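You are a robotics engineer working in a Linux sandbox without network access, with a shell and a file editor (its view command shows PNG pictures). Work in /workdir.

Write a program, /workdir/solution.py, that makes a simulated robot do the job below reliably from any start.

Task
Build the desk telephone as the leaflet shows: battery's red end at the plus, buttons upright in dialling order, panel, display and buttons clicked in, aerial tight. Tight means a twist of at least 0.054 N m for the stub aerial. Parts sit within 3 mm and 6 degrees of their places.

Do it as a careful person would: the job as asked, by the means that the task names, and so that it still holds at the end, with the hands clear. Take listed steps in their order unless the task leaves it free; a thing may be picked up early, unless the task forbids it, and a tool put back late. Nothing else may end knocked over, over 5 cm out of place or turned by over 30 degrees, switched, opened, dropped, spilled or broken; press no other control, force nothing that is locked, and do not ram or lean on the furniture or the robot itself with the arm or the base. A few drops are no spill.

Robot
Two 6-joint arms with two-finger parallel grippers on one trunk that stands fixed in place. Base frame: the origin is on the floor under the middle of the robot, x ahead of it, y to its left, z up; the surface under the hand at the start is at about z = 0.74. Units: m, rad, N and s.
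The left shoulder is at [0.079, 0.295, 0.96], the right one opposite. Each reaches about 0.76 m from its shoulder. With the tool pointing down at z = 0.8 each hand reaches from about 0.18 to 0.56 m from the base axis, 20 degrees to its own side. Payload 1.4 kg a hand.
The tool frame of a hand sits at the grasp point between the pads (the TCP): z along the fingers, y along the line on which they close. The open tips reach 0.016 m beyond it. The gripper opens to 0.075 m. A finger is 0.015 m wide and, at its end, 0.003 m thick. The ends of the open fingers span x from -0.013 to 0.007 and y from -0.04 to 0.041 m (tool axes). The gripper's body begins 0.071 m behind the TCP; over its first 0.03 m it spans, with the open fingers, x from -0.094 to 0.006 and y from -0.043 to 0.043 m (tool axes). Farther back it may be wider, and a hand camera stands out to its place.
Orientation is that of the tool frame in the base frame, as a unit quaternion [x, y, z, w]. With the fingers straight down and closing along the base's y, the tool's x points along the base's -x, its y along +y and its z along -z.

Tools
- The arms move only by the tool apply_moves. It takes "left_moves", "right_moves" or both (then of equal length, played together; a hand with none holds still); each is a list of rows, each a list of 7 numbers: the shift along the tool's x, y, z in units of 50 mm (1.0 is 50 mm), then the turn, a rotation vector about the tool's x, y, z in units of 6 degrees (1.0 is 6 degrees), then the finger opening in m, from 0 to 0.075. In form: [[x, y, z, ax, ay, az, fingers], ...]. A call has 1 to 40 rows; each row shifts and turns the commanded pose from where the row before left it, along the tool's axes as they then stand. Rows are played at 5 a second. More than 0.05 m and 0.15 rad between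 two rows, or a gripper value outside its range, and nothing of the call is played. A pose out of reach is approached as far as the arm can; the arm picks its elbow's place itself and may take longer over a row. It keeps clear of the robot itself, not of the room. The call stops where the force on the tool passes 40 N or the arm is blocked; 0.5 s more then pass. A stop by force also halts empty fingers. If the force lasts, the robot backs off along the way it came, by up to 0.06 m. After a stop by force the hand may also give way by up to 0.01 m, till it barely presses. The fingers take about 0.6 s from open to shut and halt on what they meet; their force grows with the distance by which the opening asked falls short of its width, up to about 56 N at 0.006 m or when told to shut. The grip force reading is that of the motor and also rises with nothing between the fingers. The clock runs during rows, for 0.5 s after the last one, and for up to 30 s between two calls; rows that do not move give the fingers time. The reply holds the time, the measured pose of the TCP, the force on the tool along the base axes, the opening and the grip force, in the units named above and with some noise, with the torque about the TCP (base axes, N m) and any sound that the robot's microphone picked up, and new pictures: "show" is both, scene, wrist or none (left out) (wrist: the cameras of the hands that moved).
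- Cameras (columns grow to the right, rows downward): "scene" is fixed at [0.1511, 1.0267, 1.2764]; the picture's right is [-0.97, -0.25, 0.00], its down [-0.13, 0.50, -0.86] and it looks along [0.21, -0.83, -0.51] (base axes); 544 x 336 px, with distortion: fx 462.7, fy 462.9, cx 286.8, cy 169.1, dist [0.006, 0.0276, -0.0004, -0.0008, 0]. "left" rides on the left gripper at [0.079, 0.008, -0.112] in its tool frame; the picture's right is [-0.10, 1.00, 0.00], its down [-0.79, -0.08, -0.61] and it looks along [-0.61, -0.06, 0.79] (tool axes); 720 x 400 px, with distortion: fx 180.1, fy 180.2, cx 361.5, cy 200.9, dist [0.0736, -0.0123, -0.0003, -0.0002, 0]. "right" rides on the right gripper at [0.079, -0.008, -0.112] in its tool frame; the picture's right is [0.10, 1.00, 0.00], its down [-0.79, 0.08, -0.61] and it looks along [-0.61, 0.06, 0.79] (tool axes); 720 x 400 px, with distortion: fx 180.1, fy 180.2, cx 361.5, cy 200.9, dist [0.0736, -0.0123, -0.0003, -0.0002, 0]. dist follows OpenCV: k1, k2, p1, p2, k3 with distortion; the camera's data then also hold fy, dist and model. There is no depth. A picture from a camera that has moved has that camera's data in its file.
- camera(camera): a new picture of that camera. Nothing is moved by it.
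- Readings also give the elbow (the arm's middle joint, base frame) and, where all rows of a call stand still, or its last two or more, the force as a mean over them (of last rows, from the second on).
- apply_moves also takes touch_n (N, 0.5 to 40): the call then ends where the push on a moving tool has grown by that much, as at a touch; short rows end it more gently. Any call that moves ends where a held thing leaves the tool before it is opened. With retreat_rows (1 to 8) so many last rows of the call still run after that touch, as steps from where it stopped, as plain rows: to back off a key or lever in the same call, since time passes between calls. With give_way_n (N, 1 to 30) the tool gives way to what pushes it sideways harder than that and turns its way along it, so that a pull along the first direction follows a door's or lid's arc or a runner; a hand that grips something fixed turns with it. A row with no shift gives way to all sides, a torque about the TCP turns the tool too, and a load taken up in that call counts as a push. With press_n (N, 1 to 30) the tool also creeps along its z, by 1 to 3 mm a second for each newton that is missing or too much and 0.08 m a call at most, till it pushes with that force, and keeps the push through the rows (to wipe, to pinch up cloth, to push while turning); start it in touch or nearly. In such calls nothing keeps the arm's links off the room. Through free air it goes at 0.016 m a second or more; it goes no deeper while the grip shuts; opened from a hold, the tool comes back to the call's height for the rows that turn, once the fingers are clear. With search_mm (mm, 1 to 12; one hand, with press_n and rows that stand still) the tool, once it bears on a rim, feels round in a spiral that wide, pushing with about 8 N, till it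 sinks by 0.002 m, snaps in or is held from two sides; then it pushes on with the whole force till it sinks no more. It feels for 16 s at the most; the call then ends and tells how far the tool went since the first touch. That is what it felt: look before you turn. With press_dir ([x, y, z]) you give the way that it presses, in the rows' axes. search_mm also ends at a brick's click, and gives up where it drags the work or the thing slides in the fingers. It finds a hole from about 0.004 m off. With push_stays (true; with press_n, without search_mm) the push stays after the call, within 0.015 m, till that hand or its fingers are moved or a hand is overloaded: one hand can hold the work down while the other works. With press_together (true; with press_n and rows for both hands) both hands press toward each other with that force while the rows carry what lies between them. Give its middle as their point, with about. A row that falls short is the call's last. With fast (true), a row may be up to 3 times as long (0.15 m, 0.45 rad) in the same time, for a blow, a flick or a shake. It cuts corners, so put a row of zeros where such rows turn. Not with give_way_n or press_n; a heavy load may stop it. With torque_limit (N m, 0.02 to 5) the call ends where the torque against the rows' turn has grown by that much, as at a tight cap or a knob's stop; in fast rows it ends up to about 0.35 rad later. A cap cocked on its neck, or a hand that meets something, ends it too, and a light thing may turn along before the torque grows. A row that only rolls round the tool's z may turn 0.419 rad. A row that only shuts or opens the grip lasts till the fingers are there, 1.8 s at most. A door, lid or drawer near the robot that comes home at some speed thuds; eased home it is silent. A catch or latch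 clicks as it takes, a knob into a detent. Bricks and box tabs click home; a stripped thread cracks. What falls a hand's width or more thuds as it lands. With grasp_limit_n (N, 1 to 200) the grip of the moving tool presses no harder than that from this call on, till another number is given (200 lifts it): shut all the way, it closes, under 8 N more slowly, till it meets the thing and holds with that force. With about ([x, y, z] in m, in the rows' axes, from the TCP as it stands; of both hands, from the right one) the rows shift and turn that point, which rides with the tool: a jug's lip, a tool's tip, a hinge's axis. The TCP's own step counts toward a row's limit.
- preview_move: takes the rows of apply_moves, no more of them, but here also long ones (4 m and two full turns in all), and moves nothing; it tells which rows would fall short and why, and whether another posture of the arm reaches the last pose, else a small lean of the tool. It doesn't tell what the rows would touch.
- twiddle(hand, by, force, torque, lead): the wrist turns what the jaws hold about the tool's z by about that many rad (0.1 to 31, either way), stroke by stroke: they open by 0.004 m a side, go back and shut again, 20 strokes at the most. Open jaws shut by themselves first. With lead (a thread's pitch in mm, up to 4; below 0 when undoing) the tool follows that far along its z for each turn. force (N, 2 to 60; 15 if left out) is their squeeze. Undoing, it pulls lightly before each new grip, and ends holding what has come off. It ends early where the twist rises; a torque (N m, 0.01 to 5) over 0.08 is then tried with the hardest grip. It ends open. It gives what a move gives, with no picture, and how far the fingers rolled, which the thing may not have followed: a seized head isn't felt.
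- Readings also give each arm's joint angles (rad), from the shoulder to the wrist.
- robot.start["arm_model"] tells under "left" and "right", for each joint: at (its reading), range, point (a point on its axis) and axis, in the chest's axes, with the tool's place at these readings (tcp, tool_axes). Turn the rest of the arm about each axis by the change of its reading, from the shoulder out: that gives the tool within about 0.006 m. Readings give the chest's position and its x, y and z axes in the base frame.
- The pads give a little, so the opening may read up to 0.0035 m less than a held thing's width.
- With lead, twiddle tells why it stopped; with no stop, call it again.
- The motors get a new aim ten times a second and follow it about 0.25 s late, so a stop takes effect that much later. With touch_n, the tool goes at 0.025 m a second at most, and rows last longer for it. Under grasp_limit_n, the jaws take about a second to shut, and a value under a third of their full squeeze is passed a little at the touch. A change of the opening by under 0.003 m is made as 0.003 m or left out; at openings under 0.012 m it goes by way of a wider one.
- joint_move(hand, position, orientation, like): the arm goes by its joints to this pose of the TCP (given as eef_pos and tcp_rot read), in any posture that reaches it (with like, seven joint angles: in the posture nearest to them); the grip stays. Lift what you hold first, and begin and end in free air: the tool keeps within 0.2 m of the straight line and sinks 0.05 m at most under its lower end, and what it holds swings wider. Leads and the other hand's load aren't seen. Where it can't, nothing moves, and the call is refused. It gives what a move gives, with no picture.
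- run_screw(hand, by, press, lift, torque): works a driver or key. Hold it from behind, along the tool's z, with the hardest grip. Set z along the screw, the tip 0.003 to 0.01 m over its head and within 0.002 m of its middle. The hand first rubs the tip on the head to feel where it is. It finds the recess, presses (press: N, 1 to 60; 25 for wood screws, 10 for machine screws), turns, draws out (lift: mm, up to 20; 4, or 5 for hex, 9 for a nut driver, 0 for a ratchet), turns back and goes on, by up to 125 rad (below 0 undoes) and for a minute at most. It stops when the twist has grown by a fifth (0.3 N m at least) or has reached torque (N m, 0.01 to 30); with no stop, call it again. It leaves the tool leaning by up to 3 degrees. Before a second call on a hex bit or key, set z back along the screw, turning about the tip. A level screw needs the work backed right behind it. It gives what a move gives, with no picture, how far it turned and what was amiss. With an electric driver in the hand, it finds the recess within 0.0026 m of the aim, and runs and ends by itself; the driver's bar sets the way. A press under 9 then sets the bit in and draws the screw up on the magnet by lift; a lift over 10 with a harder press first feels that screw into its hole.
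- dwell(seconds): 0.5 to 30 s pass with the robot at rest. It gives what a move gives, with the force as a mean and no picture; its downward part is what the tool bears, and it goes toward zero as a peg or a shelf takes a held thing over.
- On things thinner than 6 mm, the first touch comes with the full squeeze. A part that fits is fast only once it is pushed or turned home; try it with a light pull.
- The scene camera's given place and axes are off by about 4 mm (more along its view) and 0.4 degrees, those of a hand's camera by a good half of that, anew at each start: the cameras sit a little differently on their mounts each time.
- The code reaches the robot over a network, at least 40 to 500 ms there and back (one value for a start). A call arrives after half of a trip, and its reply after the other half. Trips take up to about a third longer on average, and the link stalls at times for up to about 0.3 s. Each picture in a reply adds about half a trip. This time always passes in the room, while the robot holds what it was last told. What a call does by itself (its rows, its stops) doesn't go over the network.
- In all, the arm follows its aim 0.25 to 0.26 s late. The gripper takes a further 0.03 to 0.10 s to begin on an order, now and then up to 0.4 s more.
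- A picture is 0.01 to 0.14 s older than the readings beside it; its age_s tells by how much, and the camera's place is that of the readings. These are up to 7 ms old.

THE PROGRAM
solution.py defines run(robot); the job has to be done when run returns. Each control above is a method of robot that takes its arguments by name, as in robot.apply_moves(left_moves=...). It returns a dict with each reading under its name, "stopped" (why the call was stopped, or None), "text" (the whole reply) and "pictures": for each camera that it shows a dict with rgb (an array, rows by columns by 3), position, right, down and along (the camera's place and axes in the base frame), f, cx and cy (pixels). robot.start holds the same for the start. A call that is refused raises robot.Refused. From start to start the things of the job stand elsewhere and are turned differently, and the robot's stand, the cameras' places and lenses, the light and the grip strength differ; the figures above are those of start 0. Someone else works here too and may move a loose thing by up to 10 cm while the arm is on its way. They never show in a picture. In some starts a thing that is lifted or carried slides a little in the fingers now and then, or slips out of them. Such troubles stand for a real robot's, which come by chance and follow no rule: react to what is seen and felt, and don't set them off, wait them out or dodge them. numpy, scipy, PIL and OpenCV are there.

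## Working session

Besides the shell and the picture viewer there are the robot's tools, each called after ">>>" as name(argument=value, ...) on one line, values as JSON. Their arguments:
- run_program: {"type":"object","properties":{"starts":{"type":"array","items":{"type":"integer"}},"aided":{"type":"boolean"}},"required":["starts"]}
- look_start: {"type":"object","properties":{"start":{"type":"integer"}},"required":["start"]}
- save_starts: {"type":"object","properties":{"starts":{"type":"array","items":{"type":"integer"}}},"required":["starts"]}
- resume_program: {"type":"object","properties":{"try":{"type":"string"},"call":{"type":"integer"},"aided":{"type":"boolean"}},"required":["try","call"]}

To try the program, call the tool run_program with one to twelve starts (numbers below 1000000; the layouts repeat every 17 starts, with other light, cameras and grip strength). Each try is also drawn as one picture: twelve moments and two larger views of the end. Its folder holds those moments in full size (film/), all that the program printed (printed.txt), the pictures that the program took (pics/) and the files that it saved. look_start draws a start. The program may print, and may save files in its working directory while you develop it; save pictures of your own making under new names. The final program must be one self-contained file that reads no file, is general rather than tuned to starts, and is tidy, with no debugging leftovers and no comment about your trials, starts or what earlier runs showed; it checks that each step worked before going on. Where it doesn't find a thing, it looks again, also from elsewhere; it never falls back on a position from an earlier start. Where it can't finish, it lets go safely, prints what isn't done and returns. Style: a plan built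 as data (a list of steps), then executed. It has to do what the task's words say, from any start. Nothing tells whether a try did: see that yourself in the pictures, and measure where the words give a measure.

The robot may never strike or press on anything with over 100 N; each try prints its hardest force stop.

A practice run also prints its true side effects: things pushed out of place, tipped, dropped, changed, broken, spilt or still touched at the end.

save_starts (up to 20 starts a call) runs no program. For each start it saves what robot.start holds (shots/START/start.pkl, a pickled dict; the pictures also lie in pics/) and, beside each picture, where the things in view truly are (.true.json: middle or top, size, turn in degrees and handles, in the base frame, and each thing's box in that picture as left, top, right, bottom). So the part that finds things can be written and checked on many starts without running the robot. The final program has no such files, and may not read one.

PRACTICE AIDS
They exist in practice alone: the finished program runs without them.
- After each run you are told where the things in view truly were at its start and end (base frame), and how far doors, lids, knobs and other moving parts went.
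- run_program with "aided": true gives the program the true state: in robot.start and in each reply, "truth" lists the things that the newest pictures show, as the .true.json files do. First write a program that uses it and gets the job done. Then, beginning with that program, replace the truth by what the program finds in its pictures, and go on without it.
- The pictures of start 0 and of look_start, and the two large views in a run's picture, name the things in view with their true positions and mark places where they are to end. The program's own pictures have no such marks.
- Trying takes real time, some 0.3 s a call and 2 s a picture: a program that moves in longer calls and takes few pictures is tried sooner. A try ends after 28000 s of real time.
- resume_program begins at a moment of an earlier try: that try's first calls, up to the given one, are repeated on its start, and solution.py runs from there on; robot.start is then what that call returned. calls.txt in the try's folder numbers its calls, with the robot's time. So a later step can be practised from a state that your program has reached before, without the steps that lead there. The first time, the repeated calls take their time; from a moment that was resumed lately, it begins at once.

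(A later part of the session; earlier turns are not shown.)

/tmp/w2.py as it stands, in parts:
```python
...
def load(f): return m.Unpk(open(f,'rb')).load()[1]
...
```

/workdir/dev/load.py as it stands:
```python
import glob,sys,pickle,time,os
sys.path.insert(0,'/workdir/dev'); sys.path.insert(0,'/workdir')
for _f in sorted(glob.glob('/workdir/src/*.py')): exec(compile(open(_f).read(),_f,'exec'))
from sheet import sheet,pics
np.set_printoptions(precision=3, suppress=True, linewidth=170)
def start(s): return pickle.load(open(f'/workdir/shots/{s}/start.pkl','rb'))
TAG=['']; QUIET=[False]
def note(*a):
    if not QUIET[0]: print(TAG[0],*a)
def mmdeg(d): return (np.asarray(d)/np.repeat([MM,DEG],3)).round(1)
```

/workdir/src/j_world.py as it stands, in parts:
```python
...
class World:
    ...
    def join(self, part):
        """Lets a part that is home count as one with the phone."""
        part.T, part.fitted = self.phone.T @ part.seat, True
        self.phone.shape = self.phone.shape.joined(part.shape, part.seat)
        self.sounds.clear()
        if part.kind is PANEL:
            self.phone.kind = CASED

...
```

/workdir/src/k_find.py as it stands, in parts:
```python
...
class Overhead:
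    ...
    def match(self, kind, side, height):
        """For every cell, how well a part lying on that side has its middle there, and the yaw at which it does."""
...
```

```bash
cd /workdir; cat src/m_look.py src/o_plan.py src/f_calib.py
```

```text
# ---------------------------------------------------------------- looking round, and looking for what has gone astray

# For the right hand, and mirrored for the left: from the mat's middle ahead and sideways (m), height, yaw, pitch
SURVEY = [(-0.06, -0.26, 0.89, 0, -10), (0.0, -0.34, 0.86, -60, 0), (0.03, -0.30, 0.85, 10, 20),
          (-0.03, -0.29, 0.85, 85, -10), (-0.09, -0.16, 0.85, -60, -15), (0.02, -0.12, 0.85, 25, 10),
          (-0.06, -0.06, 0.86, 75, -5)]
OUTLOOKS = np.array([spin("z", yaw) @ spin("y", 180 - pitch) for yaw in range(0, 360, 30) for pitch in (0, 25, 45)])
LARGE_TO_SMALL = BASE, CASED, PANEL, HANDSET, BOARD, DISPLAY, BATTERY, SPEAKER, AERIAL, BUTTON


def clear_way(world, arm):
    """Sends the other arm to its rest."""
    other = world.other(arm)
    if np.linalg.norm(other.T[:3, 3] - RESTS[other.side][:3, 3]) > 0.04:
        world.travel(other, RESTS[other.side])


def viewpoint(world, arm, ahead, sideways, height, yaw, pitch):
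    """The tool's pose for a look at the mat, drawn toward the shoulder as far as the reach demands."""
    wanted = flat_pose(*(world.mat.T[:2, 3] + [ahead, sideways]), height, yaw) @ spin("y", 180 - pitch)
    homeward = np.r_[0.33, arm.chain.points[0, 1], height] - wanted[:3, 3]
    poses = np.array([shift(*share * homeward) @ wanted for share in np.linspace(0, 1, 21)])
    q, room = arm.calibration.postures(poses)
    free = world.relief(arm).clearance(arm, poses, q, OPEN, False)
    return poses[np.argmax((room > 0.1) & (free > 0.02))]


def look_round(world, arm):
    """Pictures of an arm's half of the mat from several viewpoints, with the fingers open."""
    clear_way(world, arm)
    arm.opening, mirror, views = OPEN, -1 if arm.side == "left" else 1, []
    for ahead, sideways, height, yaw, pitch in SURVEY:
        world.travel(arm, viewpoint(world, arm, ahead, sideways * mirror, height, yaw * mirror, pitch))
        views.append(world.look(arm))
    return views


def sharpness(arm, relief, cameras, points, normals):
    """How many pixels a millimetre of each spot's surface takes up for each pose of a hand's camera (0 if hidden)."""
    sights = cameras[:, None, :3, 3] - points
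    local = -sights @ cameras[:, :3, :3]
    depth = np.maximum(local[..., 2], 0.01)
    inside = (abs(local[..., 0]) < 1.45 * depth) & (abs(local[..., 1]) < 0.85 * depth)
    sharp = inside * np.maximum((unit(sights) * normals).sum(-1) - 0.2, 0) / 0.8 * 0.18 / depth
    index = np.nonzero(sharp > 0.3)
    hidden = gripper(round(OPEN / MM)).hides(arm.mount[:3, 3], apply(arm.mount, local[index]), 0.008)
    for way in (0.004, 0.012, 0.02, 0.03, 0.045) if relief else ():
        passed = (points + 0.004 * normals)[index[1]] + way * unit(sights[index])
        hidden |= passed[:, 2] - 0.003 * (1 - normals[index[1], 2]) < relief.maps["fine"][relief.cells(passed)]
    sharp[index] *= ~hidden
    return sharp * (sharp > 0.3)


def look_at(world, points, normals=UP, weights=1.0, before=(), enough=1.0):
    """A picture that shows spots well, the first of them for sure, and not from where those `before` were taken.

    Sharper than `enough` pixels a millimetre they need not be. Returns None if no hand can take one.
    """
    normals, choices = np.broadcast_to(normals, points.shape), []
    steps = np.arange(-4, 5) * 0.03
    eyes = grid(steps, steps, MAT_TOP + np.array([0.06, 0.08, 0.11, 0.145, 0.18, 0.23])) + points[0] * [1, 1, 0]
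    novelty = np.prod([np.ones(len(eyes))] + [ramp(np.linalg.norm(eyes - view.T[:3, 3], axis=1), 0.01, 0.07)
                                               for view in before], axis=0)
    for arm in world.arms.values():
        relief = world.relief(arm)
        cameras = np.tile(OUTLOOKS @ arm.mount, (len(eyes), 1, 1, 1))
        cameras[..., :3, 3] = eyes[:, None]
        cameras = cameras.reshape(-1, 4, 4)
        sharp = np.minimum(sharpness(arm, relief if normals[0, 2] < 0.5 else None, cameras, points, normals), enough)
        scores = (sharp ** 2 * weights).sum(1) * (sharp[:, 0] > 0.55 * min(1.0, enough)) * novelty.repeat(len(OUTLOOKS))
        tools = cameras[scores > 0] @ inverse(arm.mount)
        near = arm.chain.solve(tools)[1] > -0.1
        tools, scores = tools[near], scores[scores > 0][near]
        scores *= 1 - 0.3 * np.linalg.norm(tools[:, :3, 3] - arm.T[:3, 3], axis=1) - 0.1 * (1 + tools[:, 2, 2])
        for index in np.array_split(np.argsort(-scores), len(scores) // 600 + 1) if len(scores) else ():
            q, room = arm.calibration.postures(tools[index])
            fit = index[(room > 0.08) & (relief.clearance(arm, tools[index], q, OPEN, False) > 0.012)]
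            if len(fit):
                choices.append((scores[fit[0]], arm, tools[fit[0]]))
                break
    if not choices:
        return None
    _, arm, tool = max(choices, key=lambda choice: choice[0])
    clear_way(world, arm)
    arm.opening = OPEN
    world.travel(arm, tool)
    return world.look(arm)


def find_missing(world, finders):
    """Gives the missing parts the best places that the finders have for them."""
    for kind in LARGE_TO_SMALL:
        waiting = [part for part in world.missing() if part.kind is kind]
        finds = [find for finder in finders if waiting for find in finder.finds(kind, len(waiting))]
        for _, trial, finder in sorted(finds, key=lambda find: -find[0]):
            if waiting and finder.possible(kind, trial.middle[None, :2])[0]:
                part = waiting.pop(0)
                part.T, part.perched, part.raised, part.leeway = trial.T, trial.perched, trial.raised, trial.leeway
                note('  found', part.name, part.middle.round(3), part.perched)  #D


def search(world, views, middle=None, span=1.0):
    """Looks for the missing parts in some pictures, and in further ones of the likeliest places."""
    for closer in range(4):
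        fallen = any(part.fallen for part in world.missing()) and world.phone.T is not None
        finders = [sort(world, views, middle, span) for sort in (Finder, HeapFinder)[:1 + fallen]]
        find_missing(world, finders)
        if not world.missing() or closer == 3:
            return
        for finder in finders:
            for place, *_ in finder.candidates(world.missing()[0].kind, 1 + closer)[-2:]:
                view = look_at(world, finder.spot(place)[None], before=views)
                views = views + [view] * bool(view)


def seek(world):
    """Finds the parts that have gone astray: round where they last were, and else all over the table."""
    for part in world.missing():
        if part.T is None and part.last_seen is not None:
            print(f"Looking for the {part.name}.")
            spots = np.r_[[(0, 0, 0)], grid(*[(-0.09, -0.03, 0.03, 0.09)] * 2, [0])] + [*part.last_seen[:2], MAT_TOP]
            views, weights = [], np.ones(len(spots))
            for _ in range(3):
                view = look_at(world, spots, weights=weights, before=views, enough=0.8)
                if view:
                    views.append(view)
                    weights *= np.where(view.shows(spots) & ~view.hidden(spots), 0.4, 1)
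            if views:
                search(world, views, part.last_seen, 0.13)
    if world.missing():
        search(world, [view for arm in world.arms.values() for view in look_round(world, arm)])
    if world.missing():
        raise Trouble("can't find the " + ", the ".join(part.name for part in world.missing()))


def account(world):
    """Makes sure of the parts that the latest pictures have not borne out, once those that have fallen are found."""
    for _ in range(6):
        for part in world.lying():
            if part.misses and not (part is world.phone and any(other.fallen for other in world.missing())):
                near = part.middle
                view = look_at(world, near[None], enough=1.1 if part.shape.radius < 0.05 else 0.8)
                support = world.refit(part, [view]) * painted(part, [view]) ** 0.5 if view else 0.0
                note(' check', part.name, '%.2f' % support, (part.middle - near) / MM)  #D
                part.misses = 0
                if support < 0.45:
                    part.lose(near)
        if not world.missing():
            return
        seek(world)


def study(world, name):
    """Reads the loose buttons till it is clear which one has that name and which way it lies, as far as they show."""
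    views = collections.defaultdict(list)
    while True:
        name_buttons(world)
        doubtful = [part for part in world.lying() if part.kind is BUTTON and part.margins[1] < CERTAIN]
        if world.parts[name] not in doubtful:
            return
        faces = [(part, part.T @ flip) for part in doubtful for flip in FLIPS[:1 if part.margins[0] > CERTAIN else 3:2]]
        faces = [(part, T) for part, T in faces if T[2, 2] > -0.5]
        waiting = [(part, T) for part, T in faces if len(views[part, tuple(T[:3, 2].round())]) < 2]
        if not waiting:
            return
        part, top = max(waiting, key=lambda face: (face[0].name == name, face[0].margins[0]))
        tried, tops = views[part, tuple(top[:3, 2].round())], np.array([top] + [T for _, T in faces])
        view = look_at(world, tops[:, :3, 3] + 0.017 * tops[:, :3, 2], tops[:, :3, 2], np.r_[3, np.ones(len(faces))],
                       tried, 1.4)
        note(' study', part.name, np.round(part.margins), len(doubtful), 'seen' if view else 'no view')  #D
        tried += [view] if view else [None, None]


def survey(world):
    """Finds the mat and every part on it, and learns how the arms and their cameras truly sit."""
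    start = world.robot.start
    world.find_mat(world.arms["left"], start["pictures"]["left"], tool_reading(start, "left"))
    views = []
    for arm in world.arms.values():
        views += look_round(world, arm)
        world.find_fingers(arm, views[-len(SURVEY):])
    find_missing(world, [Finder(world, views)])
    for part in world.lying():
        part.trust(5)
    sources, views = [view.source for view in views], None
    views = world.locate_anew(sources)
    for part in world.parts.values():
        part.lose(None)
    search(world, views)
    seek(world)
    board = world.parts["board"]
    if abs(wrap(yaw_of(board.T) + 90)) > 90:
        board.T = board.T @ spin("z", 180)
    world.fixtures = [Body(rails_shape(), board.T)] if board.raised else []
    for view in views:
        view.blockers = world.lying()
        for part in view.blockers:
            if part.kind is BUTTON:
                read_button(view, part)


# ---------------------------------------------------------------- the job

def place_base(world):
    """Sets the base where the hands get at all its seats."""
    account(world)
    base, goal = world.phone, bench_place(world)
    for _ in range(4 * (goal is not None)):
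        hop = first_hop(world, base, goal, False)
        take(world, base, hop)
        set_down(world, hop.arm, hop.end @ base.kind.tools[hop.grip if hop.release is None else hop.release])
        account(world)
        if hop.release is None:
            return


def seat_part(world, name):
    """Brings a part into its seat, by way of as many fresh grips as that takes."""
    for _ in range(8):
        account(world)
        if world.parts[name].kind is BUTTON:
            study(world, name)
        part = world.parts[name]
        try:
            hop = first_hop(world, part, world.phone.T @ part.seat)
        except Stuck:
            turn_in_place(world, part)
            continue
        note('hop', name, '%.2f' % hop.cost, hop.release, hop.rise, np.round(part.margins))  #D
        place = inverse(world.phone.T) @ hop.end
        take(world, part, hop)
        if hop.release is None:
            insert(world, hop.arm, place)
            if part.push:
                hop.arm.press(part.push)
            return leave(world, part, hop.arm)
        set_down(world, hop.arm, hop.end @ part.kind.tools[hop.release])
    raise Trouble(f"the {name} does not come to lie as it is needed")


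def fit(world, name):
    """Seats a part and, if it is of the sort that clicks in, sees that it does. Once it has, it is left alone."""
    if not world.sounds.clicked:
        seat_part(world, name)
    part = world.parts[name]
    if part.push and not world.sounds.clicked:
        click_in(world, part)
    world.join(part)


def withdraw(world):
    recover(world)
    for arm in world.arms.values():
        world.travel(arm, RESTS[arm.side])


Step = collections.namedtuple("Step", "title action arguments", defaults=[()])
PLAN = [Step("find the parts", survey), Step("set the base in place", place_base),
        *(Step(f"fit the {name}", fit, (name,)) for name in ("speaker", "battery", "board", "panel", "display")),
        *(Step(f"fit button {key}", fit, ("button " + key,)) for key in ["call", *"123456789*0#"]),
        Step("stand the aerial on its stud", fit, ("aerial",)), Step("screw the aerial tight", screw_on),
        Step("lay the handset in its cradle", fit, ("handset",)), Step("take the hands clear", withdraw)]


def carry_out(world, step):
    """Tries a step a few times, freeing the hands in between. Returns whether it is done."""
    for attempt in range(12):
        world.daring = min(attempt // 3, 2)
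        try:
            if attempt:
                recover(world)
            step.action(world, *step.arguments)
            return True
        except (Trouble, world.robot.Refused) as trouble:
            print(f"Trouble on the way to {step.title}: {trouble}.")
            note('TROUBLE', step.title, trouble)  #D
    return False


def run(robot):
    world = World(robot)
    for done, step in enumerate(PLAN):
        if not carry_out(world, step):
            carry_out(world, PLAN[-1])
            print("Not done:", "; ".join(step.title for step in PLAN[done:]))
            return
    print("The telephone is built.")


# ---------------------------------------------------------------- where an arm truly is

class Calibration:
    """Learns from located pictures how an arm's true pose departs from its readings.

    Every link may sit a little askew and every joint gives under the weight beyond it. What is left
    over in the last picture is taken to hold for postures near that picture's.
    """

    noise = spread(0.6, 0.12)

    def __init__(self, chain):
        self.chain = chain
        self.pivots = np.vstack([chain.points, chain.tool[:3, 3]])
        links = [spread(15, 1.0)] + [spread(1.5, 0.25) for _ in range(5)] + [spread(4, 0.5)]
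        for link, axis in zip(links, chain.axes):
            link[3:, 3:] += np.outer(axis, axis) * (2.5 * DEG) ** 2
        self.prior = block_diag(*links, np.diag(np.full(6, 0.02 ** 2)))
        self.values, self.covariance = np.zeros(len(self.prior)), self.prior
        self.sightings = []
        self.left_over = np.zeros(6), self.noise, chain.home

    def model(self, q, derive=True):
        """The tool's poses for the postures q (n by 6), and their derivatives by the values."""
        chain = self.chain
        frames = np.array(chain.links(q)[1:])
        places = np.einsum("jnab,jb->jna", frames[..., :3, :3], chain.points) + frames[..., :3, 3]
        axes = np.einsum("jnab,jb->jna", frames[..., :3, :3], chain.axes)
        hand = frames[5, :, :3, :3] @ (chain.wrist + chain.tool[:3, 3]) / 2 + frames[5, :, :3, 3]
        loads = np.array([sum(np.einsum("na,na->n", np.cross(mass - places[j], -UP), axes[j])
                              for mass in (places[2], places[3], hand)[np.clip(j - 1, 0, 2):]) for j in range(6)])
        F, stages = np.tile(np.eye(4), (len(q), 1, 1)), []
        for j, (pivot, error) in enumerate(zip(self.pivots, self.values[:42].reshape(7, 6))):
            stages.append((F[:, :3, :3], F[:, :3, :3] @ (pivot + error[:3]) + F[:, :3, 3]))
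            F = F @ pose(pivot + error[:3], rotation(error[3:])) @ shift(*-pivot)
            if j < 6:
                F = F @ turns_about(chain.axes[j], pivot, q[:, j] - chain.home[j] + self.values[42 + j] * loads[j])
        T = F @ chain.tool
        if not derive:
            return T
        J = np.zeros((len(q), 6, len(self.values)))
        for j, (turn, place) in enumerate(stages):
            J[:, :3, 6 * j:6 * j + 3] = J[:, 3:, 6 * j + 3:6 * j + 6] = turn
            J[:, :3, 6 * j + 3:6 * j + 6] = np.cross(turn, (T[:, :3, 3] - place)[:, :, None], axis=1)
            if j < 6:
                J[:, :, 42 + j] = J[:, :, 6 * j + 3:6 * j + 6] @ chain.axes[j] * loads[j][:, None]
        return T, J

    def truth(self, read):
        """The true pose of the tool for a pose that is read, and its covariance."""
        q = self.chain.solve(read)[0]
        T, J = (item[0] for item in self.model(q[None]))
        rest, doubt, posture = self.left_over
        near = np.exp(-np.linalg.norm(q - posture) / 0.5)
        return nudge(T, near * rest), J @ self.covariance @ J.T + near ** 2 * doubt + (1.1 - near ** 2) * self.noise

    def reading(self, T):
        """The pose that is read when the tool truly is at T."""
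        read = T
        for _ in range(4):
            read = read @ inverse(self.truth(read)[0]) @ T
        return read

    def postures(self, T):
        """Roughly the joint angles that take the tool to many true poses, and their room as in Chain.solve."""
        q, room = self.chain.solve(T)
        near = room > -0.35
        if near.any():
            read = self.chain.forward(q[near]) @ np.linalg.inv(self.model(q[near], False)) @ T[near]
            q[near], room[near] = self.chain.solve(read)
        return q, room

    def move_tool(self, change):
        """Takes in that the tool lies elsewhere on the hand than the sightings so far assumed."""
        self.sightings = [(q, T @ change, weight) for q, T, weight in self.sightings]
        self.fit()

    def learn(self, read, T, information):
        """Takes in that the tool was seen at T, as surely as the information matrix says."""
        weight = np.linalg.solve(np.eye(6) + information @ self.noise, information)
        self.sightings.append((self.chain.solve(read)[0], T, (weight + weight.T) / 2))
        self.fit()

    def fit(self):
        postures, seen, weights = map(np.array, zip(*self.sightings))
        stiffness = np.linalg.inv(self.prior)
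        for step in range(4):
            poses, J = self.model(postures)
            errors = np.c_[seen[:, :3, 3] - poses[:, :3, 3],
                           Rotation.from_matrix(seen[:, :3, :3] @ poses[:, :3, :3].transpose(0, 2, 1)).as_rotvec()]
            misfit = np.einsum("na,nab,nb->n", errors, weights, errors)
            trusted = J.transpose(0, 2, 1) @ (weights / (1 + (step > 0) * misfit / 25)[:, None, None])
            if step < 3:
                self.covariance = np.linalg.inv(stiffness + (trusted @ J).sum(0))
                self.values += self.covariance @ (np.einsum("nka,na->k", trusted, errors) - stiffness @ self.values)
        self.chain.narrow((self.values[:36].reshape(6, 6)[:, 3:] * self.chain.axes).sum(1))
        gain = self.noise @ weights[-1]
        self.left_over = gain @ errors[-1], self.noise - gain @ self.noise, postures[-1]
```

```bash
cd /workdir; ls runs | tail -20; ls runs/046_start23; cat dev/n.sh; W=220 dev/n.sh 046_start23 150 185 all
```

```text
041_start147
041_start149
041_start150
041_start151
041_start152
042_start147
043_start19
043_start22
043_start25
043_start28
043_start31
043_start33
044_start33
045_start33
046_start17
046_start18
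046_start20
046_start21
046_start23
046_start29
calls.txt
film
film.png
notes.txt
pics
printed.txt
rec.pkl
solution.py
states.pkl
#!/bin/bash
# n.sh run a b [all]
awk -v a=$2 -v b=$3 '{n=substr($1,2)+0} n>=a&&n<=b' /workdir/runs/$1*/notes.txt | { if [ -z "$4" ]; then grep -v "seen mat"; else cat; fi; } | sed 's/np.float64//g; s/  */ /g' | cut -c1-${W:-200}
#150 seen mat 0.86 [1. 2.] cam [-1.5 -1. -0.3 0.1 -0.2 -0.2] base:78 pane:71 [-0.1 -0.1 0. ]
#152 seen mat 0.51 [0. 1.] cam [ 0.2 -0.5 0.4 0.2 -0.1 0.3] base:75 pane:61 hand:80 [0. 0.1 0. ]
#152 Finder 0.34/0.28 0.14/0.17 0.13/0.16 0.11/0.16
#152 HeapFinder 0.52/0.33 0.45/0.26 0.43/0.00 0.36/0.27
#154 seen mat 0.87 [-1. 0.] cam [-0.4 0.8 -0.2 0.1 -0. 0.3] base:73 pane:69 [ 0. -0.2 -0. ]
#156 seen mat 0.43 [0. 2.] cam [-0. -0.8 0.4 -0.1 0.3 -0.4] base:78 pane:61 [0.3 0.2 0. ]
#156 Finder 0.30/0.22 0.14/0.17 0.11/0.16 0.10/0.18
#156 HeapFinder 0.53/0.34 0.44/0.26 0.35/0.24 0.33/0.22
#158 seen mat 0.65 [-1. 2.] cam [ 0.2 -1.5 0.6 0.1 -0.1 -0. ] base:71 pane:73 [ 0. -0.2 -0. ]
#160 seen mat 0.66 [1. 0.] cam [-0.9 0.5 0.3 -0. 0.1 -0.3] base:77 pane:69 hand:81 [-0.5 -0.1 -0.1]
#162 seen mat 0.74 [0. 1.] cam [-0.8 0.2 -0.4 -0. -0.2 -0.1] base:80 pane:70 [-0. -0.3 0.1]
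#164 seen mat 0.82 [0. 0.] cam [-0.7 0.7 -0. -0.1 0. 0.2] base:73 pane:63 hand:49 [ 0.1 -0.3 -0. ]
#164 Finder 0.24/0.20 0.10/0.15 0.06/0.18
#164 HeapFinder 0.50/0.33 0.42/0.27 0.31/0.24 0.29/0.21
#166 seen mat 0.52 [1. 3.] cam [ 0.2 0.1 0.8 0.1 0.1 -0. ] base:59 pane:65 hand:25 [-0. 0.1 -0. ]
#167 SHORT [ -5.9 -11.4 1.3 -0.6 -2. 7.7] 
#167 TROUBLE fit the speaker the left arm was held up: out of reach
#168 SHORT [-13.3 17.5 6.8 13.4 19.8 -52. ] 
#168 TROUBLE fit the speaker the left arm was held up: out of reach
#169 SHORT [-13.1 17.9 7.4 13.3 19.6 -51.8] 
#169 TROUBLE fit the speaker the left arm was held up: out of reach
#170 SHORT [-13.3 18. 7.1 13.3 19.6 -51.8] 
#170 TROUBLE fit the speaker the left arm was held up: out of reach
#171 SHORT [-13.3 18. 7.2 13.3 19.7 -51.8] 
#171 TROUBLE fit the speaker the left arm was held up: out of reach
#172 SHORT [-13.4 18. 7.1 13.3 19.7 -51.8] 
#172 TROUBLE fit the speaker the left arm was held up: out of reach
#173 SHORT [-13.5 18.1 6.9 13.3 19.7 -51.8] 
#173 TROUBLE fit the speaker the left arm was held up: out of reach
#174 SHORT [-13.6 18. 7. 13.3 19.7 -51.8] 
#174 TROUBLE fit the speaker the left arm was held up: out of reach
#175 SHORT [-13.7 17.8 6.9 13.3 19.7 -51.8] 
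#175 TROUBLE fit the speaker the left arm was held up: out of reach
#175 STEP take the hands clear
#176 SHORT [-17.6 197.1 142.6 -3.5 23. 37.1] 
#176 TROUBLE take the hands clear the left arm was held up: out of reach
#177 SHORT [-17.7 197.2 142.6 -3.5 23. 37.1] 
#177 TROUBLE take the hands clear the left arm was held up: out of reach
#178 SHORT [-17.7 197.2 142.5 -3.5 23. 37.1] 
#178 TROUBLE take the hands clear the left arm was held up: out of reach
#179 SHORT [-17.7 197.1 142.4 -3.5 23. 37.1] 
#179 TROUBLE take the hands clear the left arm was held up: out of reach
#180 SHORT [-17.7 197.2 142.4 -3.5 23. 37.1] 
#180 TROUBLE take the hands clear the left arm was held up: out of reach
#181 SHORT [-17.7 197.2 142.3 -3.5 23. 37.1] 
#181 TROUBLE take the hands clear the left arm was held up: out of reach
#182 SHORT [-17.9 197.2 142.3 -3.5 23. 37.1] 
#182 TROUBLE take the hands clear the left arm was held up: out of reach
#183 SHORT [-17.9 197.2 142.4 -3.5 23. 37.1] 
#183 TROUBLE take the hands clear the left arm was held up: out of reach
#184 SHORT [-17.9 197.2 142.4 -3.5 23. 37.1] 
#184 TROUBLE take the hands clear the left arm was held up: out of reach
#185 SHORT [-17.9 197.2 142.3 -3.5 23.1 37.1] 
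#185 TROUBLE take the hands clear the left arm was held up: out of reach
```

```bash
cd /workdir; cat dev/harness.py dev/calls.py dev/pv.py; python - <<'E'
import pickle
r=pickle.load(open('runs/046_start23/rec.pkl','rb'))
print(type(r), len(r))
E
```

```text
import pickle, time, traceback, io, zlib, base64, resource
class Rec:
    "logs every call without its pixels"
    now = None
    def __init__(s, robot): s.r, s.start, s.Refused, s.log, s.n = robot, robot.start, robot.Refused, [], 0; Rec.now = s
    def __getattr__(s, name):
        def call(**kw):
            r = getattr(s.r, name)(**kw); s.n += 1
            s.log.append((name, kw, {**r, 'pictures': {k: {a: b for a, b in p.items() if a != 'rgb'} for k, p in r.get('pictures', {}).items()}}))
            return r
        return call
np.set_printoptions(precision=2, suppress=True, linewidth=170)
NOTES = []
def note(*a): NOTES.append(' '.join(map(str, ('#%d' % Rec.now.n, *a))))
def mmdeg(d): return (np.asarray(d)/np.repeat([MM,DEG],3)).round(1)
def extra(r):
    return ' | '.join(l for l in r['text'].split('\n') if not re.match(r'(t:|left|right|chest|truth|picture)',l))[:400]
class Pk(pickle.Pickler):
    def persistent_id(s, o):
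        if o is Rec.now: return ('robot',)
        for k, v in globals().items() if isinstance(o, (Kind, Shape, type)) else ():
            if v is o and (not isinstance(o, type) or o.__module__ == __name__): return ('g', k)
            if isinstance(v, Kind) and v.shape is o: return ('s', k)
        if isinstance(o, dict) and 'rgb' in o: return ('none',)
class Unpk(pickle.Unpickler):
    def persistent_load(s, p):
        return Rec.now if p[0] == 'robot' else globals()[p[1]] if p[0] == 'g' else globals()[p[1]].shape if p[0] == 's' else None
STATES = {}
_carry_out = carry_out
def carry_out(world, step):
    if step is not PLAN[0]:
        try:
            f = io.BytesIO(); Pk(f).dump((step.title, world)); STATES.setdefault(Rec.now.n, (step.title, zlib.compress(f.getvalue())))
        except Exception as e: note('no state', repr(e))
    note('STEP', step.title)
    return _carry_out(world, step)
def resumed(robot):
    title, world = Unpk(io.BytesIO(zlib.decompress(base64.b85decode(STATE)))).load()
    for name, fresh in all_parts().items():
        for k, v in vars(fresh).items():
            if k in ('seat', 'depth', 'spot') or not hasattr(world.parts[name], k): setattr(world.parts[name], k, v)
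    for arm in world.arms.values(): arm.mat_tone = getattr(arm, 'mat_tone', np.log([90, 120, 155]))
    globals().get('prepare', lambda world: None)(world)
    steps = PLAN[[s.title for s in PLAN].index(title):]
    for step in steps[:globals().get('STEPS', 99)]:
        if not carry_out(world, step):
            carry_out(world, PLAN[-1]); print('Not done:', step.title); return
    print('resumed to the end')
def run(robot):
    R = Rec(robot); t = time.process_time()
    try: (resumed if 'STATE' in globals() else main)(R)
    except Exception: note(traceback.format_exc()); print(traceback.format_exc()[-300:])
    finally:
        print('calls', R.n, 'cpu %.0f' % (time.process_time()-t), 'MB', resource.getrusage(0).ru_maxrss // 1024)
        pickle.dump((robot.start, R.log), open('rec.pkl', 'wb')); open('notes.txt', 'w').write('\n'.join(NOTES) + '\n')
        pickle.dump(STATES, open('states.pkl', 'wb'))
"calls.py run a b : readings of calls a..b"
import sys; sys.path.insert(0,'/workdir/dev')
from load import *
np.set_printoptions(precision=1,suppress=True,linewidth=200)
d=sorted(glob.glob(f'/workdir/runs/{sys.argv[1]}*'))[0]; st,log=pickle.load(open(d+'/rec.pkl','rb')); a,b=map(int,sys.argv[2:4])
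rd=lambda r,s: pose(r[s+'_eef_pos'],Rotation.from_quat(r[s+'_tcp_rot']).as_matrix()); A={s:rd(st,s) for s in ('left','right')}
for k,(n,kw,r) in enumerate(log,1):
    if n=='camera':
        if a<=k<=b: print(k,'camera',kw['camera'])
        continue
    s=kw.get('hand') or ('left' if 'left_moves' in kw else 'right')
    for row in kw.get(s+'_moves',[]):
        row=np.array(row); A[s]=A[s]@pose((row[:3]*.05).round(4),rotation((row[3:6]*6*DEG).round(4)))
    ex=' | '.join(l for l in r['text'].split('\n') if not re.match(r'(t:|left|right|chest|truth|picture)',l))
    T=rd(r,s)
    if a<=k<=b or (ex and len(sys.argv)>4): print(k,n[:5],s[0],len(kw.get(s+'_moves',[])),T[:3,3]*1e3,'z',(T[:3,2]*100).round(),'yaw %.0f'%yaw_of(T),'lag',gap(T,A[s])/np.repeat([MM,DEG],3),'F',r[s+'_force'],'w',r[s+'_width'],ex[:300])
    if r['stopped'] or n!='apply_moves': A[s]=T
"pv.py run cols zoom x0,y0,w,h n n n ... : crops of a run's pictures by call number (turned upright); dN = overlay"
import sys,glob,cv2,numpy as np,pickle
sys.path.insert(0,'/workdir/dev'); from sheet import sheet
def files(d):
    fs=[f for f in sorted(glob.glob(f'{d}/pics/*.png'),key=lambda f:int(f.split('/')[-1].split('_')[0])) if not f.split('/')[-1].startswith('000_')]
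    ns=[k for k,c in enumerate(pickle.load(open(d+'/rec.pkl','rb'))[1],1) for _ in c[2]['pictures']]
    return dict(zip(ns,fs[len(fs)-len(ns):]))
if __name__=='__main__':
    run,cols,z=sys.argv[1],int(sys.argv[2]),float(sys.argv[3]); x,y,w,h=map(int,sys.argv[4].split(',')); ims=[]
    d=glob.glob(f'/workdir/runs/{run}*')[0]; F=files(d)
    for n in sys.argv[5:]:
        if n[0]=='d':
            im=cv2.imread(glob.glob(f'{d}/dbg_{int(n[1:]):04d}.jpg')[0])[...,::-1]; im=cv2.resize(im[2*y:2*(y+h),2*x:2*(x+w)],None,fx=z/2,fy=z/2,interpolation=cv2.INTER_AREA if z<2 else cv2.INTER_CUBIC)
        else:
            im=cv2.imread(F[int(n)])[...,::-1]
            if 'scene' not in F[int(n)]: im=im[::-1,::-1]
            im=cv2.resize(im[y:y+h,x:x+w],None,fx=z,fy=z,interpolation=cv2.INTER_CUBIC)
        ims.append((255*(im/255.)**.75).astype(np.uint8))
    sheet(ims,cols,'/tmp/a.png',sys.argv[5:])
<class 'tuple'> 2
```

```bash
cd /workdir; sed -n 163,172p runs/046_start23/calls.txt | cut -c1-300
```

```text
163 449.9 s apply_moves
164 450.7 s apply_moves
165 456.7 s apply_moves
166 457.5 s apply_moves
167 459.5 s apply_moves
168 460.4 s apply_moves
169 461.4 s apply_moves
170 462.3 s apply_moves
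171 463.2 s apply_moves
172 464.2 s apply_moves
```

```bash
cd /workdir; python - <<'E'
import pickle,re
st,log=pickle.load(open('runs/046_start23/rec.pkl','rb'))
for k in range(164,170):
    n,kw,r=log[k-1]
    print(k,n,len(kw.get('left_moves',[])),len(kw.get('right_moves',[])))
    print('\n'.join(l[:400] for l in r['text'].split('\n') if not re.match('(right|chest|truth|picture)',l)))
    print([k for k in r if 'reach' in k])
print(st['arm_model']['left'])
E
```

```text
164 apply_moves 1 0
t: 450.7
left_eef_pos: [0.3178, 0.2658, 0.8656]
left_tcp_rot: [0.865, 0.502, -0.002, 0.003]
left_force: [-2.6, 1.7, -0.2]
left_mean force: [-2.8, 1.11, -0.36]
left_wrist_torque: [-0.04, 0.02, 0.04]
left_width: 0.075
left_grip_force: 0.0
left_joint angles: [0.293, 0.012, 0.0, 2.285, 0.845, 1.564, -1.798]
left_elbow: [0.0819, 0.293, 1.224]
left joints allow a turn about the tool's z of: [0.175, -4.014]
[]
165 apply_moves 16 0
t: 456.7
left_eef_pos: [0.2897, 0.3046, 0.858]
left_tcp_rot: [0.26, 0.942, -0.052, 0.203]
left_force: [2.6, 0.3, 0.0]
left_wrist_torque: [0.05, 0.04, -0.02]
left_width: 0.075
left_grip_force: 0.2
left_joint angles: [-0.086, -0.237, 0.0, 2.543, 0.483, 1.335, -0.583]
left_elbow: [0.0179, 0.2961, 1.2169]
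left joints allow a turn about the tool's z of: [1.571, -2.967]
[]
166 apply_moves 1 0
t: 457.5
left_eef_pos: [0.2902, 0.3046, 0.858]
left_tcp_rot: [0.26, 0.942, -0.051, 0.204]
left_force: [2.7, 1.5, 0.3]
left_mean force: [2.35, 0.33, 0.1]
left_wrist_torque: [0.05, 0.03, -0.03]
left_width: 0.075
left_grip_force: 0.0
left_joint angles: [-0.086, -0.237, 0.0, 2.543, 0.482, 1.335, -0.583]
left_elbow: [0.0179, 0.2961, 1.2169]
left joints allow a turn about the tool's z of: [1.571, -2.967]
[]
167 apply_moves 7 0
t: 459.5
left_eef_pos: [0.2589, 0.2544, 0.8586]
left_tcp_rot: [0.069, 0.977, -0.013, 0.201]
left_force: [1.7, -0.2, 0.7]
left_wrist_torque: [0.01, 0.01, -0.04]
left_width: 0.075
left_grip_force: 0.0
left_joint angles: [0.239, -0.379, 0.0, 2.634, 0.483, 1.611, 0.091]
left_elbow: [-0.0149, 0.318, 1.205]
left hand out of reach, approached as far as the arm can: row 5 (row 5: the arm would meet the robot's body; short by 0.012 m and 0.105 rad)
left joints allow a turn about the tool's z of: [2.443, -2.094]
['left hand out of reach, approached as far as the arm can']
168 apply_moves 11 0
t: 460.4
left_eef_pos: [0.259, 0.2544, 0.8586]
left_tcp_rot: [0.065, 0.977, -0.013, 0.201]
left_force: [0.5, 1.1, 0.9]
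left_wrist_torque: [-0.03, 0.04, -0.1]
left_width: 0.075
left_grip_force: 0.0
left_joint angles: [0.239, -0.379, 0.0, 2.634, 0.483, 1.614, 0.098]
left_elbow: [-0.0149, 0.318, 1.205]
left hand out of reach, approached as far as the arm can: row 1 (row 1: the arm would meet the robot's body; short by 0.004 m and 0.105 rad)
left joints allow a turn about the tool's z of: [2.443, -2.094]
['left hand out of reach, approached as far as the arm can']
169 apply_moves 11 0
t: 461.4
left_eef_pos: [0.2588, 0.254, 0.8579]
left_tcp_rot: [0.067, 0.978, -0.013, 0.199]
left_force: [-1.6, 0.3, 0.3]
left_wrist_torque: [-0.01, 0.01, -0.01]
left_width: 0.075
left_grip_force: 0.1
left_joint angles: [0.241, -0.374, 0.0, 2.634, 0.483, 1.614, 0.096]
left_elbow: [-0.0142, 0.318, 1.2058]
left hand out of reach, approached as far as the arm can: row 1 (row 1: the arm would meet the robot's body; short by 0.004 m and 0.105 rad)
left joints allow a turn about the tool's z of: [2.443, -2.094]
['left hand out of reach, approached as far as the arm can']
{'at': [0.525, 0.24836, 0.0, 1.51111, 1.37497, 1.57882, 0.51557], 'range': [[-2.58309, 3.01942], [-1.53589, 2.05949], [0.0, 0.0], [0.03491, 3.05433], [-1.53589, 1.53589], [0.03491, 3.10669], [-2.05949, 2.05949]], 'point': [[0.06, 0.3, -0.0409], [0.0773, 0.29, 0.0], [0.0773, 0.29, 0.0], [0.1335, 0.2574, 0.2559], [0.3514, 0.1311, 0.2689], [0.3861, 0.1111, 0.1951], [0.3522, 0.131, 0.1596]], 'axis': [[0.0, 0.0, -1.0], [0.5013, 0.8653, 0.0], [0.0, 0.0, 0.0], [0.5013, 0.8653, 0.0], [0.5013, 0.8653, 0.0], [0.8653, -0.5013, 0.007], [-0.0101, -0.0035, 0.9999]], 'slides': [False, False, False, False, False, False, False], 'tcp': [0.3096, 0.1319, 0.0281], 'tool_axes': [[-0.9999, 0.0094, -0.0101], [0.0094, 1.0, 0.0036], [0.0101, 0.0035, -0.9999]]}
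```

```bash
cd /workdir/dev; python pv.py 046_start23 2 1 0,0,720,400 150 152 164 166; ls ../runs/046_start23/film | head -20
```

```text
00_0s.png
01_19s.png
02_45s.png
03_67s.png
04_120s.png
05_148s.png
06_174s.png
07_223s.png
08_267s.png
09_317s.png
10_406s.png
11_478s.png
```

View /tmp/a.png

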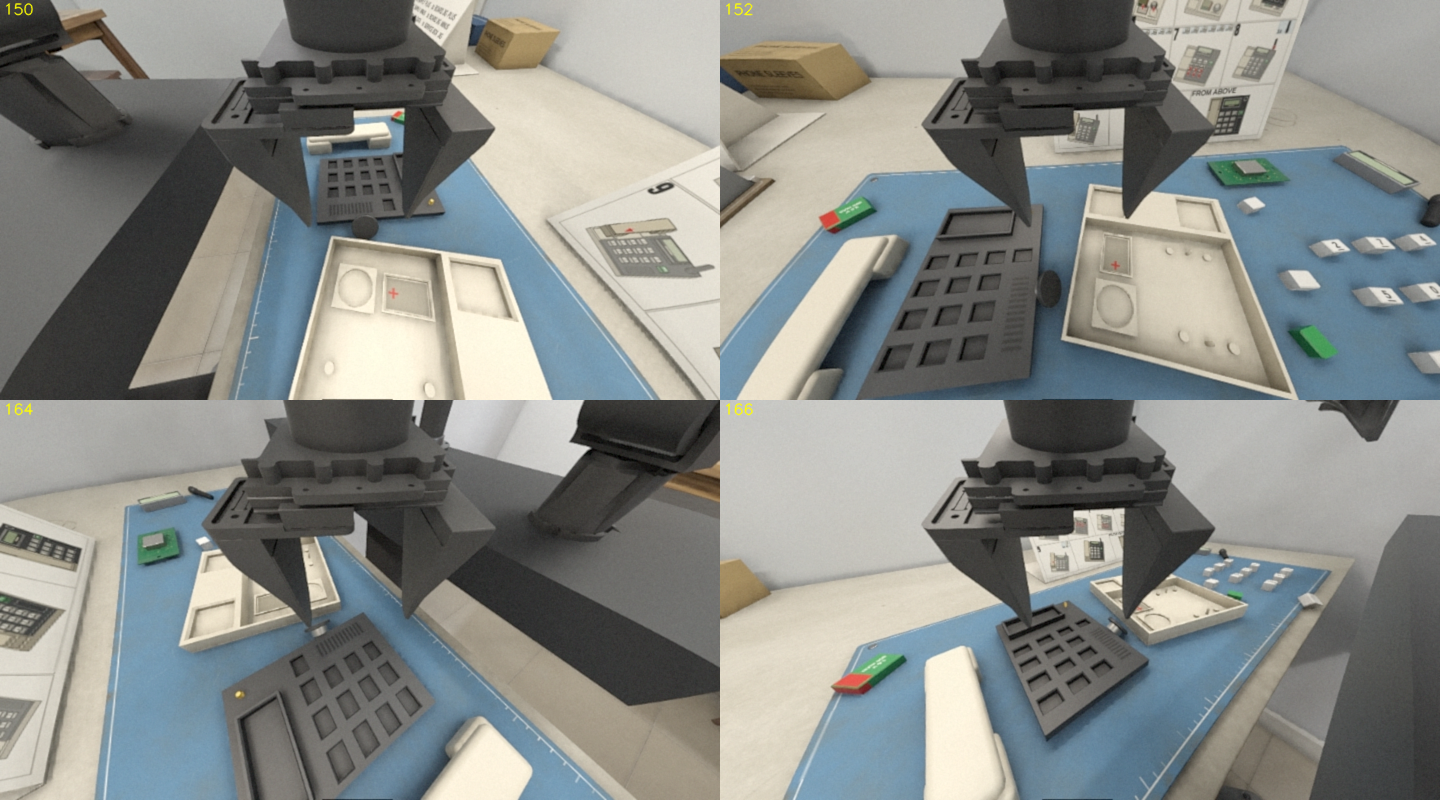

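View /workdir/runs/046_start23/film/11_478s.png

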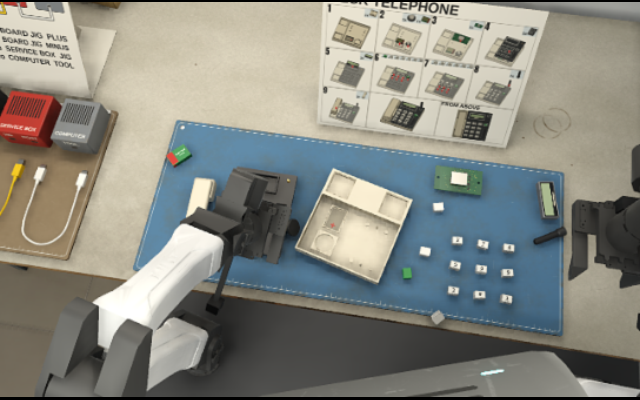

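```bash
cd /workdir; cat src/i_room.py src/e_hand.py; python - <<'E'
import pickle,re,glob,collections
for d in sorted(glob.glob('runs/*')):
    try: st,log=pickle.load(open(d+'/rec.pkl','rb'))
    except Exception as e: continue
    last=-5
    for k,(n,kw,r) in enumerate(log,1):
        for key in r:
            if 'out of reach' in key:
                s=key.split()[0]
                if k-last>1: print(d[5:],k,s,r[s+'_eef_pos'],r[s+'_joint angles'],str(r[key])[:110])
                last=k
E
```

```text
# ---------------------------------------------------------------- keeping clear of things

STAND = 0.16, 0.857  # how far ahead and how high the robot's own platform reaches


class Relief:
    """How high things stand over each millimetre of the table, also with every thing grown sideways."""

    size = np.array([1100, 1500])
    growths = {"exact": 0, "fine": 2, "coarse": 11, "links": 45}

    def __init__(self, mat, bodies, columns=()):
        self.origin = mat.T[:2, 3] - [0.6, 0.75]
        ahead, left = np.ix_(*(self.origin[k] + np.arange(self.size[k]) * MM for k in (0, 1)))
        x, y = ahead - mat.T[0, 3], left - mat.T[1, 3]
        table = np.where((abs(x) < 0.175) & (abs(y) < 0.43), MAT_TOP, MAT_TOP - MAT_THICKNESS)
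        leaflet = np.clip((x - 0.21) * 1.75, 0, 0.28) * (abs(y) < 0.22)
        wall, clutter, stand = 2.0 * (y < -0.565), 0.12 * (y > 0.58), 0.12 * ((ahead < STAND[0]) & (abs(left) < 0.44))
        heights = (table + leaflet + wall + clutter + stand).astype(np.float32)
        outlines = [apply(body.T, corners) for body in bodies for corners in body.shape.corners] + list(columns)
        for corners in sorted(outlines, key=lambda points: points[:, 2].max()):
            cv2.fillConvexPoly(heights, cv2.convexHull(np.array(self.cells(corners)[::-1], np.int32).T.copy()),
                               float(corners[:, 2].max()))
        self.maps = {name: cv2.dilate(heights, np.ones((2 * grow + 1,) * 2, np.uint8))
                     for name, grow in self.growths.items()}

    def cells(self, points):
        return tuple(np.clip(np.rint((points[..., k] - self.origin[k]) / MM), 0, self.size[k] - 1).astype(np.int32)
                     for k in (0, 1))

    def over(self, name, poses, points):
        """For each pose, the least height of the points (given in its axes) over what is below them."""
        placed = (points.astype(np.float32) @ poses[:, :3, :3].transpose(0, 2, 1).astype(np.float32)
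                  + poses[:, None, :3, 3].astype(np.float32))
        return (placed[..., 2] - self.maps[name][self.cells(placed)]).min(1)

    def links_clear(self, chain, q):
        frames, spots = chain.links(q), chain.points
        least = [self.over("links", frames[link], np.array(points)) for link, points in (
            (3, np.linspace(spots[2], spots[3], 5)), (4, [spots[3], 2 * spots[4] - chain.wrist]),
            (6, [chain.wrist, (2 * chain.wrist + chain.tool[:3, 3]) / 3]))]
        return np.min(least, axis=0) - 0.045

    def clearance(self, arm, tools, q, opening, fine=True):
        """How high each of the tool's poses keeps the arm over everything, less the margins its bulkier parts need."""
        fingers, body = hand_points(round(opening / MM))
        read = arm.chain.forward(q)
        corners = body @ read[:, :3, :3].transpose(0, 2, 1) + read[:, None, :3, 3]
        off_stand = np.linalg.norm(np.maximum(corners[..., ::2] - STAND, 0), axis=-1).min(1) - 0.02
        return np.min([self.over("fine" if fine else "coarse", tools, fingers),
                       self.over("coarse", tools, body) - 0.004, self.links_clear(arm.chain, q), off_stand], axis=0)


# ---------------------------------------------------------------- the gripper (tool axes)

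OPEN = 0.075
TIP = 0.015


@functools.lru_cache(maxsize=None)
def gripper(opening_mm):
    shape = Shape(2.0)
    sections = [(15, -6.5, 3.0), (-1, -20, 5.5), (-30, -46, 13), (-58, -92, 22)]
    for side in (-1, 1):
        def at(x, thickness, z):
            return x, side * (opening_mm / 2 + thickness), z

        for pair in zip(sections, sections[1:]):
            shape.solid([at(x, t, z) for z, back, thickness in pair for x in (back, 6.5) for t in (0, thickness)],
                        edges=False)
        front, inward = (1, 0, 0), (0, -side, 0)
        shape.edge(at(6.4, 3.15, 13.5), at(6.4, 5.36, 0), front, front)
        shape.edge(at(6.4, 5.36, -1), at(6.4, 9.72, -19), front, front)
        shape.edge(at(6.4, 0.15, 15), at(6.4, 3.15, 15), front, front, weight=3)
        shape.edge(at(5.4, 0.15, 15), at(-4.1, 0.15, 15), inward, inward)
        shape.edge(at(-8.6, 0.15, 12), at(-31, 0.87, -15), inward, inward)
    reach = max(44, opening_mm / 2 + 23)
    shape.box(-94, 7, -reach, reach, -72, -57, edges=False)
    shape.box(-94, 4, -46, 46, -95, -72, edges=False)
    shape.box(-76, -12, -32, 32, -150, -95, edges=False)
    return shape.done()


@functools.lru_cache(maxsize=None)
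def hand_points(opening_mm):
    """Points on the fingers, and points on the rest of the hand (tool axes)."""
    fingers = [(x, side * (opening_mm / 2 + share * np.interp(-z, [-15, 1, 30, 58], [3.2, 5.5, 13, 22])), z)
               for z in (15, 11, 7, 2, -4, -11, -19, -28, -35, -42, -49) for side in (-1, 1) for share in (0.3, 1)
               for x in np.linspace(np.interp(-z, [-15, 30, 58], [-6.3, -45, -92]), 6.4, 4)]
    reach = max(46, opening_mm / 2 + 23)
    body = np.vstack([grid(np.linspace(-94, 7, 6), np.linspace(-reach, reach, 6), [-57]),
                      grid([-94, 7], np.linspace(-reach, reach, 4), [-75, -95]),
                      grid([65, 85, 105], [-28, -9, 9, 28], [-98]), grid([105], [-28, 0, 28], [-118, -138])])
    return np.array(fingers) * MM, body * MM


def gripper_mask(view, tool, opening):
    """Where the hand's camera sees its own gripper."""
    mask = np.zeros_like(view.blocked)
    for corners in gripper(round(opening / MM)).corners:
        between = (corners[:, None] + corners).reshape(-1, 3) / 2
        cv2.fillConvexPoly(mask, cv2.convexHull(view.project(apply(tool, between)).round().astype(np.int32)), 1)
    mask[:5] = 1
    return cv2.dilate(mask, np.ones((5, 5), np.uint8))
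013_start17 129 left [0.2426, -0.0383, 0.8072] [1.152, 0.62, 0.0, 1.709, 0.747, 1.529, -0.949] row 1 (row 1: the arm would meet the robot's body; short by 0.023 m and 0.017 rad)
016_start0 120 right [0.4051, 0.1272, 0.7859] [0.838, 1.058, 0.0, 1.026, 0.682, 1.237, -0.656] row 1 (row 1: the arm can't take that pose from this posture; short by 0.0 m and 0.087 rad)
017_start18 1 right [0.1899, -0.4357, 1.0298] [-0.656, -0.18, 0.0, 1.791, 1.527, 1.581, -0.639] row 3 (row 3: joint 4 at its end (1 is at the shoulder); short by 0.008 m and 0.0 rad)
032_start103 301 right [0.3885, -0.1141, 0.8306] [0.386, 1.065, 0.0, 0.963, 1.482, 1.363, 0.34] row 13 (row 13: joint 4 at its end (1 is at the shoulder); short by 0.005 m and 0.052 rad)
032_start103 770 right [0.5156, -0.0164, 0.8916] [0.492, 1.168, 0.0, 0.368, 1.375, 1.576, 0.948] row 9 (row 9: joint 4 at its end (1 is at the shoulder); short by 0.005 m and 0.0 rad)
032_start103 772 right [0.4769, -0.036, 0.8832] [0.494, 1.093, 0.0, 0.545, 1.442, 1.574, 0.946] row 2 (row 2: joint 4 at its end (1 is at the shoulder); short by 0.019 m and 0.105 rad)
032_start103 774 right [0.4743, -0.0353, 0.8855] [0.497, 1.084, 0.0, 0.553, 1.445, 1.576, 0.941] row 3 (row 3: joint 4 at its end (1 is at the shoulder); short by 0.013 m and 0.0 rad)
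032_start103 776 right [0.4797, -0.0327, 0.892] [0.497, 1.082, 0.0, 0.531, 1.438, 1.576, 0.941] row 3 (row 3: joint 4 at its end (1 is at the shoulder); short by 0.013 m and 0.0 rad)
032_start103 780 right [0.4853, -0.0312, 0.8822] [0.496, 1.119, 0.0, 0.497, 1.429, 1.576, 0.937] row 3 (row 3: joint 4 at its end (1 is at the shoulder); short by 0.009 m and 0.0 rad)
032_start105 55 left [0.5527, 0.1579, 0.8445] [0.281, 1.299, 0.0, 0.281, 1.41, 1.546, -0.091] row 1 (row 1: the arm can't take that pose from this posture; short by 0.009 m and 0.0 rad)
032_start107 984 left [0.2432, 0.3398, 0.8575] [-0.188, -0.377, 0.0, 2.621, 0.585, 1.705, 0.41] row 6 (row 6: the arm would meet the robot's body; short by 0.004 m and 0.105 rad)
032_start107 988 left [0.2245, 0.3605, 0.8456] [-0.134, -0.126, 0.0, 2.513, 0.696, 1.901, 0.396] row 12 (row 12: the arm would meet the robot's body; short by 0.003 m and 0.122 rad)
032_start107 1059 left [0.2318, 0.3742, 0.8566] [-0.307, -0.387, 0.0, 2.639, 0.559, 1.625, -0.222] row 15 (row 15: the arm would meet the robot's body; short by 0.001 m and 0.052 rad)
034_start117 919 left [0.589, 0.1565, 0.8409] [0.183, 1.292, 0.0, 0.333, 1.386, 1.049, -1.422] row 1 (row 1: the arm can't take that pose from this posture; short by 0.022 m and 0.0 rad)
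034_start118 666 right [0.4579, -0.2738, 0.8037] [0.213, 1.166, 0.0, 0.867, 1.447, 1.812, -0.445] row 2 (row 2: joint 4 at its end (1 is at the shoulder); short by 0.03 m and 0.0 rad)
034_start121 642 right [0.3984, -0.2611, 0.8422] [0.073, 0.988, 0.0, 1.089, 1.518, 1.553, 0.258] row 10 (row 10: joint 4 at its end (1 is at the shoulder); short by 0.011 m and 0.035 rad)
034_start121 644 right [0.3959, -0.2614, 0.8436] [0.07, 0.984, 0.0, 1.094, 1.525, 1.546, 0.248] row 1 (row 1: joint 4 at its end (1 is at the shoulder); short by 0.038 m and 0.017 rad)
034_start121 697 right [0.492, -0.377, 0.9181] [-0.023, 0.808, 0.0, 0.977, 1.532, 2.224, 1.834] row 4 (row 4: joint 4 at its end (1 is at the shoulder); short by 0.01 m and 0.017 rad)
035_start122 1017 left [0.6208, 0.4511, 0.8043] [-0.113, 1.351, 0.0, 0.442, 1.239, 1.874, -2.047] row 1 (row 1: joint 6 at its end (1 is at the shoulder); short by 0.007 m and 0.035 rad)
039_start165 373 left [0.4748, 0.0831, 0.8116] [0.464, 0.841, 0.0, 1.288, 1.047, 1.756, 2.051] row 3 (row 3: joint 6 at its end (1 is at the shoulder); short by 0.004 m and 0.017 rad)
043_start25 1124 right [0.4983, -0.0169, 0.8257] [0.483, 1.115, 0.0, 0.742, 1.325, 1.522, 2.047] row 1 (row 1: joint 6 at its end (1 is at the shoulder); short by 0.01 m and 0.017 rad)
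043_start25 1127 right [0.5033, -0.0162, 0.8189] [0.48, 1.141, 0.0, 0.721, 1.314, 1.522, 2.049] row 1 (row 1: joint 6 at its end (1 is at the shoulder); short by 0.005 m and 0.017 rad)
043_start25 1129 right [0.5003, -0.0175, 0.8053] [0.48, 1.14, 0.0, 0.777, 1.267, 1.522, 2.049] row 1 (row 1: joint 6 at its end (1 is at the shoulder); short by 0.011 m and 0.017 rad)
046_start23 167 left [0.2589, 0.2544, 0.8586] [0.239, -0.379, 0.0, 2.634, 0.483, 1.611, 0.091] row 5 (row 5: the arm would meet the robot's body; short by 0.012 m and 0.105 rad)
046_start29 1069 right [0.4445, -0.0698, 0.7769] [0.33, 1.356, 0.0, 0.618, 1.454, 1.185, 0.852] row 1 (row 1: joint 4 at its end (1 is at the shoulder); short by 0.009 m and 0.0 rad)
046_start29 1071 right [0.4441, -0.0705, 0.7778] [0.328, 1.351, 0.0, 0.623, 1.454, 1.185, 0.852] row 1 (row 1: joint 4 at its end (1 is at the shoulder); short by 0.01 m and 0.0 rad)
046_start29 1074 right [0.4506, -0.0684, 0.7689] [0.328, 1.389, 0.0, 0.574, 1.443, 1.185, 0.846] row 1 (row 1: joint 4 at its end (1 is at the shoulder); short by 0.008 m and 0.0 rad)
```

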